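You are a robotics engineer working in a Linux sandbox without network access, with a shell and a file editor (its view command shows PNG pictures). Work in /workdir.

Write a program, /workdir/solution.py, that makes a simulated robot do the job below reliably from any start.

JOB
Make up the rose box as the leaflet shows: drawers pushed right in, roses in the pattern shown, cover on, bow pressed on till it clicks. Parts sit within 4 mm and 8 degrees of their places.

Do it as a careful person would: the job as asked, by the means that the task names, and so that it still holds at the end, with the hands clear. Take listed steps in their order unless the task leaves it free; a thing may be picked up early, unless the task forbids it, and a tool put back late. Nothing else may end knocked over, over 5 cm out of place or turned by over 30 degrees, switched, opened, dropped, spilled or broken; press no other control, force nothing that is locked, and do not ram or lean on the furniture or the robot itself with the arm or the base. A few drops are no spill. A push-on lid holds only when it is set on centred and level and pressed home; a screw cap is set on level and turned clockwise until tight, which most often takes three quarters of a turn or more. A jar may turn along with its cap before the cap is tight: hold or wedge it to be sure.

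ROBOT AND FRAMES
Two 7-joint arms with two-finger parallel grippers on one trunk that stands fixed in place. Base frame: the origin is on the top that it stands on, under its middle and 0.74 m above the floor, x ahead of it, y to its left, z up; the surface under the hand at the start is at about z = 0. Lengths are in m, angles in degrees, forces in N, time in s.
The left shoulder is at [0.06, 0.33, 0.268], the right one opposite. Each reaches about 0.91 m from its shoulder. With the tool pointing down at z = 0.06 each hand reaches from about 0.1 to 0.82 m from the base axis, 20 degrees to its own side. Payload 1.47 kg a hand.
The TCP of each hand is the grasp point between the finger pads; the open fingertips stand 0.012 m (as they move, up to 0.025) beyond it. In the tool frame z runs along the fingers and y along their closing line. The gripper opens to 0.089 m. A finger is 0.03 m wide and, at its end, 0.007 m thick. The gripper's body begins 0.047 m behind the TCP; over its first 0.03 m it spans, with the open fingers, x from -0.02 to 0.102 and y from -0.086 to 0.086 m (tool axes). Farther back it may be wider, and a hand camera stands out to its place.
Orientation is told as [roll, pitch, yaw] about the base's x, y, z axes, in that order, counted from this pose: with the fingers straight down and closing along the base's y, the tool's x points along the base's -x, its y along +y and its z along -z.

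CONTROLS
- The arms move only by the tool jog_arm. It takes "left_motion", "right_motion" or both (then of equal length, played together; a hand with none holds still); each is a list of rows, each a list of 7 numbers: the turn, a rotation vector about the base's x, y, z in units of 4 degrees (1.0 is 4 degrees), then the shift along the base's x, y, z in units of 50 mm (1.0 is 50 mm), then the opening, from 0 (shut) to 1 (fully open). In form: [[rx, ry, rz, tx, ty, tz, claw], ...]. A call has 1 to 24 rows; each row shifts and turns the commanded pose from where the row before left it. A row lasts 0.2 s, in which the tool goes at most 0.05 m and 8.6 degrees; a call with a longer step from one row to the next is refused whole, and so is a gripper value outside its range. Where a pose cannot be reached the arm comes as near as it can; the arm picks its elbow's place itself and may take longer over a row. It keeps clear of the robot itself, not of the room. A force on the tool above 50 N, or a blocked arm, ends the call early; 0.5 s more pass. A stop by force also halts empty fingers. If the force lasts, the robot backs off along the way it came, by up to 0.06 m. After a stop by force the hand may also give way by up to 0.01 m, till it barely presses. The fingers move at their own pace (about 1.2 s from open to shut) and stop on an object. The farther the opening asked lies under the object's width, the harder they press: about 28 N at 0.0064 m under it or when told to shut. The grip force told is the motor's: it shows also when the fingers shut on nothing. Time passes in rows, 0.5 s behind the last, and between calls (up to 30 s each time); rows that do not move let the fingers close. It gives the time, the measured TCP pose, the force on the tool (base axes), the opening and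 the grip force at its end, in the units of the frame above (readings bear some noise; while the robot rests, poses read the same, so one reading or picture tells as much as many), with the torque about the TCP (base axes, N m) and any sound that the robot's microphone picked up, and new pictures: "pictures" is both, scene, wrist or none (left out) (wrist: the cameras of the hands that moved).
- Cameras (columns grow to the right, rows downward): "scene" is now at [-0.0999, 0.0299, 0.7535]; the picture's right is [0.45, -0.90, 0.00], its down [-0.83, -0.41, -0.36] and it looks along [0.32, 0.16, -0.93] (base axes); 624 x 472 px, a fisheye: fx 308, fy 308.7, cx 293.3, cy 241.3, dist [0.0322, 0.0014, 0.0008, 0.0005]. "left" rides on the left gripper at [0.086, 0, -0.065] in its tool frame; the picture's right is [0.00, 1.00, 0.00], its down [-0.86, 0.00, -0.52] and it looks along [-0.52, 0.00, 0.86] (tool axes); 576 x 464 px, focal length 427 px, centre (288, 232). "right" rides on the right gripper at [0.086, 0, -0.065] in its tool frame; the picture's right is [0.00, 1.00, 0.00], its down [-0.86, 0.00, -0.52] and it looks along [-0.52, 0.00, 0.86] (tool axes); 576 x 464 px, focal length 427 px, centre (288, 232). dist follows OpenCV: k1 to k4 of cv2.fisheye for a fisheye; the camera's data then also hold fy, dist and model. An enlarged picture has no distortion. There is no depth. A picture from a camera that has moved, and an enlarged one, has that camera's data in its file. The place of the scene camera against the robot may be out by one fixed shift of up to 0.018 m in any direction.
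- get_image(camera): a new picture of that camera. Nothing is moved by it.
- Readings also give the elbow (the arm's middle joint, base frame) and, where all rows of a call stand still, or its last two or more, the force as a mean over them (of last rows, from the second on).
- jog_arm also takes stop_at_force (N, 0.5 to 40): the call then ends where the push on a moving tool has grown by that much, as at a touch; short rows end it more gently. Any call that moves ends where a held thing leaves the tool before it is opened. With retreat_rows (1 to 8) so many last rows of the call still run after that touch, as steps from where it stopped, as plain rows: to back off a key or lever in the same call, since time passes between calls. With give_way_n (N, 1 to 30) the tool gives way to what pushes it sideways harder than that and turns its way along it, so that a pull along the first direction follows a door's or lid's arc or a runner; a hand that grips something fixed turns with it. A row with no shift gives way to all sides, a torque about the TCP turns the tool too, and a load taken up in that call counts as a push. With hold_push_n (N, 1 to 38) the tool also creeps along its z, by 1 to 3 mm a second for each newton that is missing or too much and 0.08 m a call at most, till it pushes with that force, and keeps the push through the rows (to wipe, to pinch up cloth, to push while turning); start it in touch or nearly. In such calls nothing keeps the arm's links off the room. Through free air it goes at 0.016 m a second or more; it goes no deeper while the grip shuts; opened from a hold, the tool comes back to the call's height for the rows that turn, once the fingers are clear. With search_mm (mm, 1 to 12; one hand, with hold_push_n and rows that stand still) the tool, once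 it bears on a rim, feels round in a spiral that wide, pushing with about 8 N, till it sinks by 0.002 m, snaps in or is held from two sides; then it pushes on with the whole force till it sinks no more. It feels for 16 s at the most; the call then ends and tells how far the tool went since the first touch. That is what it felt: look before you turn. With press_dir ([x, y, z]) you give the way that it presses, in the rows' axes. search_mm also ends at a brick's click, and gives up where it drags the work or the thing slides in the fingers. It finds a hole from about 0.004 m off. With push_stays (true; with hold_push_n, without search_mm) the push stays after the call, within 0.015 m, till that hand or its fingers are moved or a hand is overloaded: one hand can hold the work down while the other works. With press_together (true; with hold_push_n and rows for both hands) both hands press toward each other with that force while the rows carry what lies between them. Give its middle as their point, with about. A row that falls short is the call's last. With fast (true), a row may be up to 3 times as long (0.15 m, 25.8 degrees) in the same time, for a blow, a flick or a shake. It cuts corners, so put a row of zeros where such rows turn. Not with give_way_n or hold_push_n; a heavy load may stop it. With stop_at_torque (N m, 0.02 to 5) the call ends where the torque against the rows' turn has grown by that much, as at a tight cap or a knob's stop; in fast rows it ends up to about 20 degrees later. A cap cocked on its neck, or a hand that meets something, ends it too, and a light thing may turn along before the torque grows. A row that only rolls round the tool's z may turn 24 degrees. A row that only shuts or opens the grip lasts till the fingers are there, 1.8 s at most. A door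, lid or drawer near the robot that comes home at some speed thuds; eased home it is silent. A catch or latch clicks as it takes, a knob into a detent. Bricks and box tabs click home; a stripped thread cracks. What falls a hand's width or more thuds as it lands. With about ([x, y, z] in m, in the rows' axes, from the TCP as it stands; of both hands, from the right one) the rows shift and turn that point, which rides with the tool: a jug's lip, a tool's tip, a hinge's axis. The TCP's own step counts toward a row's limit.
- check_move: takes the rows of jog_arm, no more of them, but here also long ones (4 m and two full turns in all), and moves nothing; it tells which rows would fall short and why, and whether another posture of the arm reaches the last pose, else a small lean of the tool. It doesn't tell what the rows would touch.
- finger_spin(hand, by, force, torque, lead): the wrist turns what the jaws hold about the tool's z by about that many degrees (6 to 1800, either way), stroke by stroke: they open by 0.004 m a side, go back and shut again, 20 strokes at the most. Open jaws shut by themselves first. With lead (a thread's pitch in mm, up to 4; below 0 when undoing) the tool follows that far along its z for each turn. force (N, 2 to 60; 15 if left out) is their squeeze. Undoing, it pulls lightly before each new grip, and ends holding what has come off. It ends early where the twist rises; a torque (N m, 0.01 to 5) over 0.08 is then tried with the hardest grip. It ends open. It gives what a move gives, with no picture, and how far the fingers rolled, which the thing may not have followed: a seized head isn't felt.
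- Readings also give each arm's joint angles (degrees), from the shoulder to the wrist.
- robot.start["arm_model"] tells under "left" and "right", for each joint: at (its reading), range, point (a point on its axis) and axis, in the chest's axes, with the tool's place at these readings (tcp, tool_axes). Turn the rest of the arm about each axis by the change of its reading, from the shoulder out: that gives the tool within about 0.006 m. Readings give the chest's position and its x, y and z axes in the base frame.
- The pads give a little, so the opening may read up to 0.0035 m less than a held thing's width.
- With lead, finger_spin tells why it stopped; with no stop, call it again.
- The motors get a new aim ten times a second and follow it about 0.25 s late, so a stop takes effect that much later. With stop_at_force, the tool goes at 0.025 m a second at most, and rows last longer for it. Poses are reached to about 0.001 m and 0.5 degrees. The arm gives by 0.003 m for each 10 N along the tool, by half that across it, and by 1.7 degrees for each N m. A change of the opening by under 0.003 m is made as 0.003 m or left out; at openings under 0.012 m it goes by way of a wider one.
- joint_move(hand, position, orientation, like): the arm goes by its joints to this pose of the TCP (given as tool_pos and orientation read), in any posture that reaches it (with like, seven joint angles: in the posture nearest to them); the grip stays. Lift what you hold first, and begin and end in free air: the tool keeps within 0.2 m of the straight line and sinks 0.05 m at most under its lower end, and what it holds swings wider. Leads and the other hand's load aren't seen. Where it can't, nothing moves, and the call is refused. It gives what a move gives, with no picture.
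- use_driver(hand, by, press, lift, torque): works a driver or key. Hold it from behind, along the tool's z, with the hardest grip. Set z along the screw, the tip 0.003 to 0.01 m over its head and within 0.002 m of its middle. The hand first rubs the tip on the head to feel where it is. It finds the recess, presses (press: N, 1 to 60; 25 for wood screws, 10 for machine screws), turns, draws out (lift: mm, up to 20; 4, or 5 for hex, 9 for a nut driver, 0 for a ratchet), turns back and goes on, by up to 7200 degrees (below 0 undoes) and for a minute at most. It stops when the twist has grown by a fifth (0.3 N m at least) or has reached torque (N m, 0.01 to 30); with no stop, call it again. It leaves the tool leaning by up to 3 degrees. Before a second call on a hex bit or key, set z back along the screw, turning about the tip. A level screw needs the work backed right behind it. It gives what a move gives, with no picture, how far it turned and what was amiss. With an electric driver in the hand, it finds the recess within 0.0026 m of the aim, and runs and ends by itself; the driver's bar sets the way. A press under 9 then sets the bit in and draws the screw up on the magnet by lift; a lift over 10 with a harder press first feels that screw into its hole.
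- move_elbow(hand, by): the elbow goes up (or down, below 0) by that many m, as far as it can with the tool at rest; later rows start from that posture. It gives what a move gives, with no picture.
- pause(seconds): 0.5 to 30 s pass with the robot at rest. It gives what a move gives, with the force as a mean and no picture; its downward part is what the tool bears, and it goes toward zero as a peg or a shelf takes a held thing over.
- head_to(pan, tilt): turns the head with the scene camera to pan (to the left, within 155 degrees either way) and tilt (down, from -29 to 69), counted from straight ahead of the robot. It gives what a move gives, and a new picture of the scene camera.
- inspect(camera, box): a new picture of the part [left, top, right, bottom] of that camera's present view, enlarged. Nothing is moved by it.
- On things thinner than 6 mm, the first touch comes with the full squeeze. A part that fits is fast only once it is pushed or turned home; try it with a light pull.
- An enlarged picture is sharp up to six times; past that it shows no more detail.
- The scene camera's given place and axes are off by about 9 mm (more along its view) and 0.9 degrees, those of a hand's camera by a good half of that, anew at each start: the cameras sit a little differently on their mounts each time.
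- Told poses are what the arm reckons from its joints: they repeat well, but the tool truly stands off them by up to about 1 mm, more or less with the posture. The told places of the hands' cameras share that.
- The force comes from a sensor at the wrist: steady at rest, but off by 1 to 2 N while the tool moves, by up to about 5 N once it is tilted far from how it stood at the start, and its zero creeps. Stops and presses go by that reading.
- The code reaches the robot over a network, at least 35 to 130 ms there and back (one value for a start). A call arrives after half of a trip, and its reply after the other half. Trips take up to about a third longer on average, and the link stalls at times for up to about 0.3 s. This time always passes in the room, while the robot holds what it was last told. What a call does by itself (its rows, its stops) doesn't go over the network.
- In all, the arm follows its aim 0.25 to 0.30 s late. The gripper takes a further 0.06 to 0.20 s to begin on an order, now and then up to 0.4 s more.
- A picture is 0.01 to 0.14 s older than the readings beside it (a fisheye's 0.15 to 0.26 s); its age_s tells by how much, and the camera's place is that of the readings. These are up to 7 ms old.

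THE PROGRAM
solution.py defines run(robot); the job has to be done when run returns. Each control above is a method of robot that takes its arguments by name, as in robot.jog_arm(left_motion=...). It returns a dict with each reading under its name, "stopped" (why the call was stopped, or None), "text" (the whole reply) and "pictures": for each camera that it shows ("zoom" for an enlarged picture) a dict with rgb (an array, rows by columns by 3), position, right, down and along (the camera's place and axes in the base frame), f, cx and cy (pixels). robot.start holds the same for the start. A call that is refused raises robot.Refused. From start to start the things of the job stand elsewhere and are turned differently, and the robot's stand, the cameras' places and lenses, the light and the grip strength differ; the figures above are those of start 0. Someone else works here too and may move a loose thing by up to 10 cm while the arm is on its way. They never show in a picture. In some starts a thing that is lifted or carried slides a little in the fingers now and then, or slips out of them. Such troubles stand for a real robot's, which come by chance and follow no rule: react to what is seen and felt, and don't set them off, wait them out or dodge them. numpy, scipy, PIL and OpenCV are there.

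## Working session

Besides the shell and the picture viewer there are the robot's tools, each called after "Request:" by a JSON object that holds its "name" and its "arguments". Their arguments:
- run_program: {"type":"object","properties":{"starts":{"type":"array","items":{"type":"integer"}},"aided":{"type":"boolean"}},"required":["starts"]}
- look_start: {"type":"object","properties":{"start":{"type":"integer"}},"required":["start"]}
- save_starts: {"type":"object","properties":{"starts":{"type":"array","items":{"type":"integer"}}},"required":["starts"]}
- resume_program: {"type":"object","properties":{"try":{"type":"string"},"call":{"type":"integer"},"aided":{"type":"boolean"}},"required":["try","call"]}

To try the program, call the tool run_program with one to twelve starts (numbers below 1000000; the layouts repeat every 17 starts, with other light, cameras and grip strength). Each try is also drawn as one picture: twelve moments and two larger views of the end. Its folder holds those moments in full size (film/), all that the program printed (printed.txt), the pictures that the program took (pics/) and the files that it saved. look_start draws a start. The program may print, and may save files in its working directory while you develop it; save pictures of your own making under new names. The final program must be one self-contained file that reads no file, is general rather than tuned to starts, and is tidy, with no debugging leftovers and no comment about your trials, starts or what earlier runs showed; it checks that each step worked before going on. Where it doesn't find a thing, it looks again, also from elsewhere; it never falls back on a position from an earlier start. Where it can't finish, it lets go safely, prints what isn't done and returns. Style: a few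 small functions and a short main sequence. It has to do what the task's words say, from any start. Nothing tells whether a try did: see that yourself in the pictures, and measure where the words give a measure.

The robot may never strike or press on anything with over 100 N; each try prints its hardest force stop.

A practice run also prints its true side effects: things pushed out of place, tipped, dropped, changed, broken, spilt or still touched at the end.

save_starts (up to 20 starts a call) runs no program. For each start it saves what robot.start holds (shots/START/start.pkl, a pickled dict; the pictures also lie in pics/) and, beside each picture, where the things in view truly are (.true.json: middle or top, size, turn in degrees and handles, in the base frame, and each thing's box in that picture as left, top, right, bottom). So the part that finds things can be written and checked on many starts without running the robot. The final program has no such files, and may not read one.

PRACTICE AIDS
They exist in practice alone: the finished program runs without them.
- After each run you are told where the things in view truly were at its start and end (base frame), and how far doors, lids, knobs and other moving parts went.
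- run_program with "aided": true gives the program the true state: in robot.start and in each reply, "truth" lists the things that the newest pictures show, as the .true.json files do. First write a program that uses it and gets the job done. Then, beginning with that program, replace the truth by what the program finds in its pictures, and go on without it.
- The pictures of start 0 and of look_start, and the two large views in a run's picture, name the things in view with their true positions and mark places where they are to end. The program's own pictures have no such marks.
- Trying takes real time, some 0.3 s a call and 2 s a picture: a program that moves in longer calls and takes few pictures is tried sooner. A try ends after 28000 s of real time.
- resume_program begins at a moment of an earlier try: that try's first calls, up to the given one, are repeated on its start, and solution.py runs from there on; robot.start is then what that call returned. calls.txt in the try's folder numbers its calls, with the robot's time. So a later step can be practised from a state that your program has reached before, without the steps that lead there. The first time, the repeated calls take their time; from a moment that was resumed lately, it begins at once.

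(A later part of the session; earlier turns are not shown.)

View /workdir/tmp/a.png

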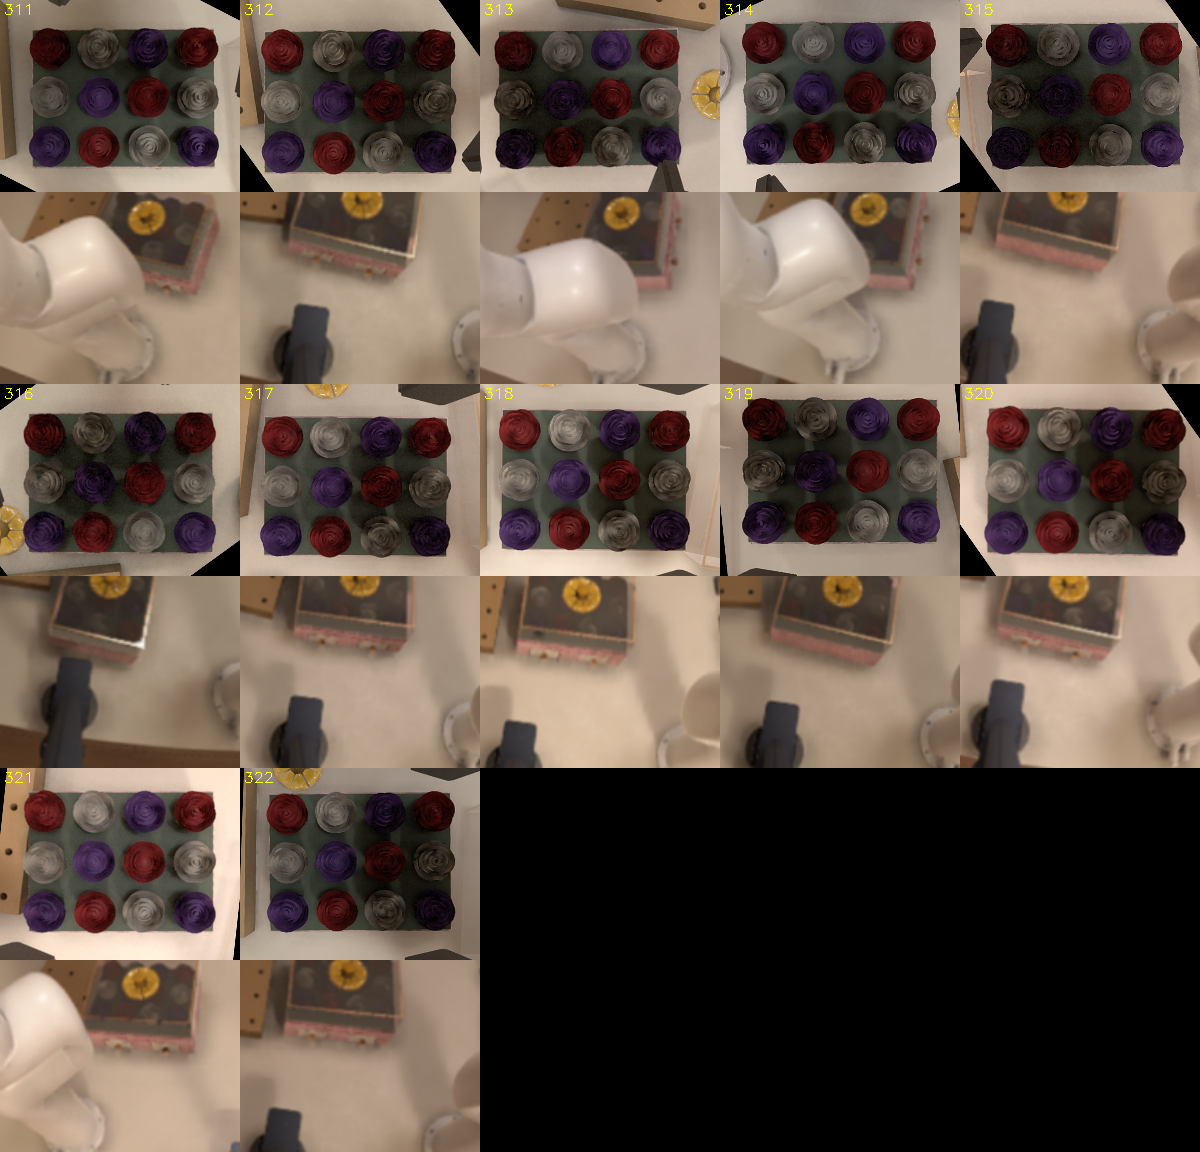

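Request:
{"name": "run_program", "arguments": {"starts": [306,307,308,309,310]}}

```text
start 306: the program ran to its end; ended at 870 s after 532 calls; force stops 0; side effects: none; picture: runs/064_start306/film.png
truly, at the start (base frame, m): rose box middle [0.251, -0.096, 0.037], turned 9.0 degrees; soap drawer middle [0.429, -0.132, 0.015], turned -175.0 degrees; soap drawer middle [0.508, -0.316, 0.015], turned -174.0 degrees; soap rose middle [0.391, 0.299, 0.031], turned 35.0 degrees; soap rose middle [0.34, 0.134, 0.038], turned -95.0 degrees; soap rose middle [0.335, 0.077, 0.038], turned -95.0 degrees; soap rose middle [0.288, 0.197, 0.038], turned -95.0 degrees; soap rose middle [0.283, 0.14, 0.038], turned -95.0 degrees; soap rose middle [0.277, 0.082, 0.038], turned -95.0 degrees; soap rose middle [0.239, 0.381, 0.016], turned -13.0 degrees; soap rose middle [0.225, 0.145, 0.038], turned -95.0 degrees; soap rose middle [0.219, 0.087, 0.038], turned -95.0 degrees; soap rose middle [0.306, 0.283, 0.031], turned -19.0 degrees; soap rose middle [0.167, 0.15, 0.038], turned -95.0 degrees; soap rose middle [0.162, 0.093, 0.038], turned -95.0 degrees; clear cover middle [0.302, -0.296, 0.037], turned -1.0 degrees
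truly, at the end (base frame, m): rose box middle [0.252, -0.099, 0.037], turned 9.0 degrees; soap rose middle [0.276, -0.095, 0.078], turned 73.0 degrees; soap rose middle [0.178, -0.111, 0.078], turned -172.0 degrees; soap rose middle [0.185, -0.16, 0.078], turned -42.0 degrees; soap rose middle [0.234, -0.152, 0.078], turned -97.0 degrees; soap rose middle [0.219, -0.053, 0.078], turned -98.0 degrees; soap rose middle [0.269, -0.046, 0.078], turned -99.0 degrees; soap rose middle [0.17, -0.061, 0.078], turned -110.0 degrees; soap rose middle [0.325, -0.088, 0.078], turned -104.0 degrees; soap rose middle [0.227, -0.103, 0.078], turned -70.0 degrees; soap rose middle [0.318, -0.038, 0.078], turned -21.0 degrees; soap rose middle [0.284, -0.145, 0.078], turned -99.0 degrees; soap rose middle [0.333, -0.137, 0.078], turned -98.0 degrees; clear cover middle [0.252, -0.1, 0.103], turned -171.0 degrees; dotted bow middle [0.252, -0.1, 0.135], turned 50.0 degrees; tester bar middle [0.3, -0.715, 0.017], turned -90.0 degrees
Looking again: a rose does not go into its hole.
The rose box is made up.

start 307: the program ran to its end; ended at 754 s after 473 calls; force stops 0; side effects: none; picture: runs/064_start307/film.png
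truly, at the start (base frame, m): rose box middle [0.255, -0.076, 0.037], turned 147.0 degrees; soap drawer middle [0.451, -0.103, 0.015], turned 165.0 degrees; soap drawer middle [0.522, -0.332, 0.015], turned 170.0 degrees; soap rose middle [0.448, 0.314, 0.031], turned -12.0 degrees; soap rose middle [0.446, 0.165, 0.038], turned -89.0 degrees; soap rose middle [0.447, 0.107, 0.038], turned -89.0 degrees; soap rose middle [0.388, 0.222, 0.038], turned -89.0 degrees; soap rose middle [0.388, 0.164, 0.038], turned -89.0 degrees; soap rose middle [0.389, 0.106, 0.038], turned -89.0 degrees; soap rose middle [0.33, 0.221, 0.038], turned -89.0 degrees; soap rose middle [0.33, 0.163, 0.038], turned -89.0 degrees; soap rose middle [0.331, 0.105, 0.038], turned -89.0 degrees; soap rose middle [0.053, 0.168, 0.031], turned -18.0 degrees; soap rose middle [0.19, 0.168, 0.031], turned 110.0 degrees; soap rose middle [0.273, 0.105, 0.038], turned -89.0 degrees; clear cover middle [0.322, -0.302, 0.037], turned 0.0 degrees
truly, at the end (base frame, m): rose box middle [0.256, -0.078, 0.037], turned 145.0 degrees; soap rose middle [0.166, -0.077, 0.078], turned -16.0 degrees; soap rose middle [0.263, -0.023, 0.078], turned -94.0 degrees; soap rose middle [0.223, 0.006, 0.078], turned -93.0 degrees; soap rose middle [0.305, -0.051, 0.078], turned -170.0 degrees; soap rose middle [0.194, -0.035, 0.078], turned -110.0 degrees; soap rose middle [0.345, -0.079, 0.078], turned -64.0 degrees; soap rose middle [0.235, -0.064, 0.078], turned -49.0 degrees; soap rose middle [0.318, -0.12, 0.078], turned -72.0 degrees; soap rose middle [0.276, -0.093, 0.078], turned -136.0 degrees; soap rose middle [0.289, -0.161, 0.078], turned 7.0 degrees; soap rose middle [0.248, -0.133, 0.078], turned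 89.0 degrees; soap rose middle [0.207, -0.105, 0.078], turned -41.0 degrees; clear cover middle [0.255, -0.078, 0.103], turned -34.0 degrees; dotted bow middle [0.255, -0.078, 0.135], turned -100.0 degrees; header card middle [0.468, -0.515, 0.069], turned -90.0 degrees
Looking again: a drawer is not where it was.
The rose box is made up.

start 308: the program ran to its end; ended at 601 s after 391 calls; force stops 0; side effects: none; picture: runs/064_start308/film.png
truly, at the start (base frame, m): rose box middle [0.311, -0.097, 0.037], turned -89.0 degrees; soap drawer middle [0.493, -0.175, 0.015], turned -180.0 degrees; soap drawer middle [0.527, -0.34, 0.015], turned -178.0 degrees; soap rose middle [0.467, 0.242, 0.031], turned -55.0 degrees; soap rose middle [0.351, 0.111, 0.038], turned -99.0 degrees; soap rose middle [0.342, 0.053, 0.038], turned -99.0 degrees; soap rose middle [0.302, 0.177, 0.038], turned -99.0 degrees; soap rose middle [0.293, 0.12, 0.038], turned -99.0 degrees; soap rose middle [0.285, 0.062, 0.038], turned -99.0 degrees; soap rose middle [0.379, 0.269, 0.031], turned 111.0 degrees; soap rose middle [0.236, 0.128, 0.038], turned -99.0 degrees; soap rose middle [0.227, 0.071, 0.038], turned -99.0 degrees; soap rose middle [0.188, 0.194, 0.038], turned -99.0 degrees; soap rose middle [0.179, 0.137, 0.038], turned -99.0 degrees; soap rose middle [0.17, 0.08, 0.038], turned -99.0 degrees; clear cover middle [0.329, -0.316, 0.037], turned 2.0 degrees
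truly, at the end (base frame, m): rose box middle [0.327, -0.092, 0.037], turned -87.0 degrees; soap drawer middle [0.287, -0.044, 0.019], turned -87.0 degrees; soap drawer middle [0.293, -0.144, 0.019], turned -87.0 degrees; soap rose middle [0.373, -0.015, 0.078], turned -52.0 degrees; soap rose middle [0.376, -0.064, 0.078], turned -94.0 degrees; soap rose middle [0.379, -0.114, 0.078], turned -98.0 degrees; soap rose middle [0.329, -0.117, 0.078], turned -108.0 degrees; soap rose middle [0.323, -0.018, 0.078], turned -84.0 degrees; soap rose middle [0.326, -0.067, 0.078], turned -140.0 degrees; soap rose middle [0.381, -0.164, 0.078], turned 110.0 degrees; soap rose middle [0.332, -0.167, 0.078], turned -139.0 degrees; soap rose middle [0.273, -0.02, 0.078], turned -132.0 degrees; soap rose middle [0.276, -0.07, 0.078], turned -142.0 degrees; soap rose middle [0.279, -0.12, 0.078], turned -124.0 degrees; soap rose middle [0.282, -0.17, 0.078], turned -126.0 degrees; clear cover middle [0.328, -0.093, 0.103], turned -87.0 degrees
The rose box is made up.

start 309: the program ran to its end; ended at 584 s after 391 calls; force stops 0; side effects: none; picture: runs/064_start309/film.png
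truly, at the start (base frame, m): rose box middle [0.303, -0.075, 0.037], turned -92.0 degrees; soap drawer middle [0.474, -0.12, 0.015], turned -167.0 degrees; soap drawer middle [0.52, -0.313, 0.015], turned 142.0 degrees; soap rose middle [0.507, 0.294, 0.031], turned -5.0 degrees; soap rose middle [0.422, 0.153, 0.038], turned -90.0 degrees; soap rose middle [0.422, 0.095, 0.038], turned -90.0 degrees; soap rose middle [0.421, 0.27, 0.031], turned 2.0 degrees; soap rose middle [0.364, 0.153, 0.038], turned -90.0 degrees; soap rose middle [0.364, 0.095, 0.038], turned -90.0 degrees; soap rose middle [0.306, 0.211, 0.038], turned -90.0 degrees; soap rose middle [0.306, 0.153, 0.038], turned -90.0 degrees; soap rose middle [0.306, 0.095, 0.038], turned -90.0 degrees; soap rose middle [0.333, 0.283, 0.031], turned 3.0 degrees; soap rose middle [0.135, 0.095, 0.031], turned 43.0 degrees; soap rose middle [0.248, 0.095, 0.038], turned -90.0 degrees; clear cover middle [0.338, -0.306, 0.037], turned -1.0 degrees
truly, at the end (base frame, m): rose box middle [0.316, -0.08, 0.037], turned -93.0 degrees; soap drawer middle [0.281, -0.029, 0.019], turned -93.0 degrees; soap drawer middle [0.277, -0.129, 0.019], turned -93.0 degrees; soap rose middle [0.315, -0.106, 0.078], turned 20.0 degrees; soap rose middle [0.265, -0.103, 0.078], turned -47.0 degrees; soap rose middle [0.263, -0.153, 0.078], turned -92.0 degrees; soap rose middle [0.363, -0.158, 0.078], turned -1.0 degrees; soap rose middle [0.313, -0.155, 0.078], turned -93.0 degrees; soap rose middle [0.318, -0.055, 0.078], turned -138.0 degrees; soap rose middle [0.267, -0.053, 0.078], turned -107.0 degrees; soap rose middle [0.32, -0.006, 0.078], turned -93.0 degrees; soap rose middle [0.365, -0.107, 0.078], turned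 -92.0 degrees; soap rose middle [0.369, -0.008, 0.078], turned -1.0 degrees; soap rose middle [0.367, -0.058, 0.078], turned 42.0 degrees; soap rose middle [0.27, -0.004, 0.078], turned -93.0 degrees; clear cover middle [0.317, -0.081, 0.103], turned 87.0 degrees
The rose box is made up.

start 310: the program ran to its end; ended at 1056 s after 631 calls; force stops 0; side effects: none; picture: runs/064_start310/film.png
truly, at the start (base frame, m): rose box middle [0.319, 0.126, 0.037], turned -98.0 degrees; soap drawer middle [0.459, 0.078, 0.015], turned 178.0 degrees; soap drawer middle [0.517, -0.13, 0.015], turned 159.0 degrees; soap rose middle [0.464, 0.407, 0.038], turned -91.0 degrees; soap rose middle [0.464, 0.349, 0.038], turned -91.0 degrees; soap rose middle [0.463, 0.291, 0.038], turned -91.0 degrees; soap rose middle [0.472, 0.472, 0.031], turned -3.0 degrees; soap rose middle [0.406, 0.35, 0.038], turned -91.0 degrees; soap rose middle [0.405, 0.292, 0.038], turned -91.0 degrees; soap rose middle [0.346, 0.474, 0.031], turned 82.0 degrees; soap rose middle [0.348, 0.35, 0.038], turned -91.0 degrees; soap rose middle [0.347, 0.292, 0.038], turned -91.0 degrees; soap rose middle [0.259, 0.527, 0.031], turned 156.0 degrees; soap rose middle [0.168, 0.36, 0.031], turned -172.0 degrees; soap rose middle [0.153, 0.176, 0.031], turned -2.0 degrees; clear cover middle [0.309, -0.101, 0.037], turned -5.0 degrees
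truly, at the end (base frame, m): rose box middle [0.325, 0.129, 0.037], turned -94.0 degrees; soap drawer middle [0.284, 0.081, 0.019], turned -94.0 degrees; soap drawer middle [0.291, 0.181, 0.019], turned -94.0 degrees; soap rose middle [0.277, 0.157, 0.078], turned -139.0 degrees; soap rose middle [0.32, 0.053, 0.078], turned -94.0 degrees; soap rose middle [0.27, 0.058, 0.078], turned -94.0 degrees; soap rose middle [0.37, 0.05, 0.078], turned 10.0 degrees; soap rose middle [0.33, 0.203, 0.078], turned -94.0 degrees; soap rose middle [0.28, 0.207, 0.078], turned -105.0 degrees; soap rose middle [0.38, 0.2, 0.078], turned 77.0 degrees; soap rose middle [0.376, 0.151, 0.078], turned -95.0 degrees; soap rose middle [0.326, 0.154, 0.078], turned -49.0 degrees; soap rose middle [0.324, 0.104, 0.078], turned 146.0 degrees; soap rose middle [0.273, 0.106, 0.078], turned 101.0 degrees; soap rose middle [0.372, 0.1, 0.078], turned -6.0 degrees; clear cover middle [0.324, 0.128, 0.103], turned -94.0 degrees
Looking again: the left hand has lost hold of the drawer.
Looking again: a drawer had to be worked free.
Looking again: a drawer has missed its slot.
The rose box is made up.
```

```bash
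cd /workdir/dev && python3 endchk.py 064 306:0.252,-0.099,9 307:0.256,-0.078,145 308:0.327,-0.092,-87 309:0.316,-0.08,-93 310:0.325,0.129,-94; cd /workdir && cmp solution.py tmp/final_063.py && echo same && wc -l solution.py
```

```text
same
2310 solution.py
```

View /workdir/tmp/a.png

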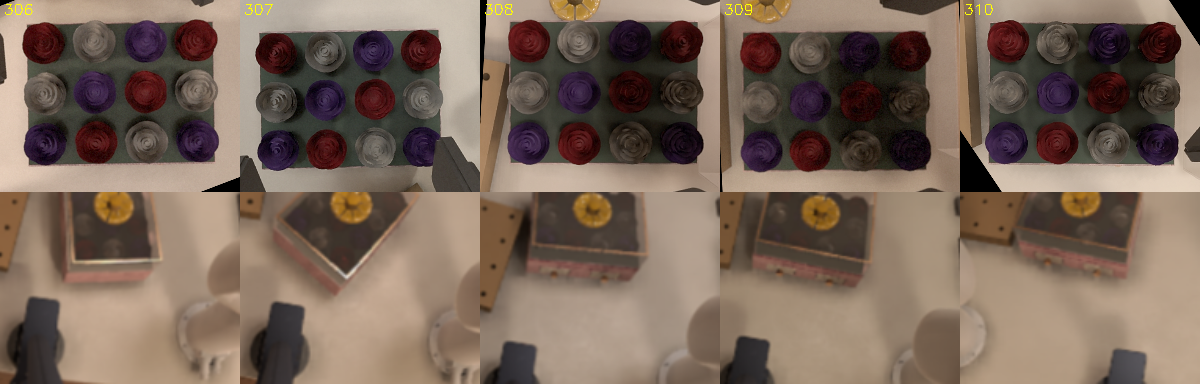

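```bash
cd /workdir && python3 -m py_compile solution.py && echo compiles; grep -nE "^(import|from) " solution.py; echo "--- file access / debugging / truth:"; grep -nE "\bopen\(|pickle|imwrite|imread|np\.(load|save)|truth|_say|TODO|DEBUG" solution.py; echo "--- main:"; sed -n '/^def run(/,$p' solution.py; echo "--- last lines printed by each of the last tries:"; for d in runs/063_start* runs/064_start*; do echo "$d: $(tail -n 1 $d/printed.txt)"; done
```

```text
compiles
6:from collections import Counter
7:from contextlib import contextmanager
8:from copy import copy
9:from dataclasses import dataclass, field, replace
10:from functools import lru_cache
11:from heapq import heappop, heappush
12:from itertools import islice, product
14:import cv2
15:import numpy as np
16:from scipy import ndimage, optimize
17:from scipy.spatial.transform import Rotation
--- file access / debugging / truth:
--- main:
def run(robot):
    bench, setbacks = Bench(robot), Counter()
    while len(bench.filled) < len(SEATS) and setbacks[len(bench.filled)] < 12:
        try:
            back_off(bench)
            assemble(bench)
        except Exception as trouble:  # whatever it was, the hands still have to be made safe
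            print(f"Looking again: {trouble}.")
            setbacks[len(bench.filled)] += 1
            bench.table.failed += [bench.table.move] if bench.table.move else []
    leave(bench)
    undone = [name for name, seats in STAGES.items() if not bench.filled.issuperset(seats)]
    print(f"Not done: {', '.join(undone)}." if undone else "The rose box is made up.")
--- last lines printed by each of the last tries:
runs/063_start311: The rose box is made up.
runs/063_start312: The rose box is made up.
runs/063_start313: The rose box is made up.
runs/063_start314: The rose box is made up.
runs/063_start315: The rose box is made up.
runs/063_start316: The rose box is made up.
runs/063_start317: The rose box is made up.
runs/063_start318: The rose box is made up.
runs/063_start319: The rose box is made up.
runs/063_start320: The rose box is made up.
runs/063_start321: The rose box is made up.
runs/063_start322: The rose box is made up.
runs/064_start306: The rose box is made up.
runs/064_start307: The rose box is made up.
runs/064_start308: The rose box is made up.
runs/064_start309: The rose box is made up.
runs/064_start310: The rose box is made up.
```

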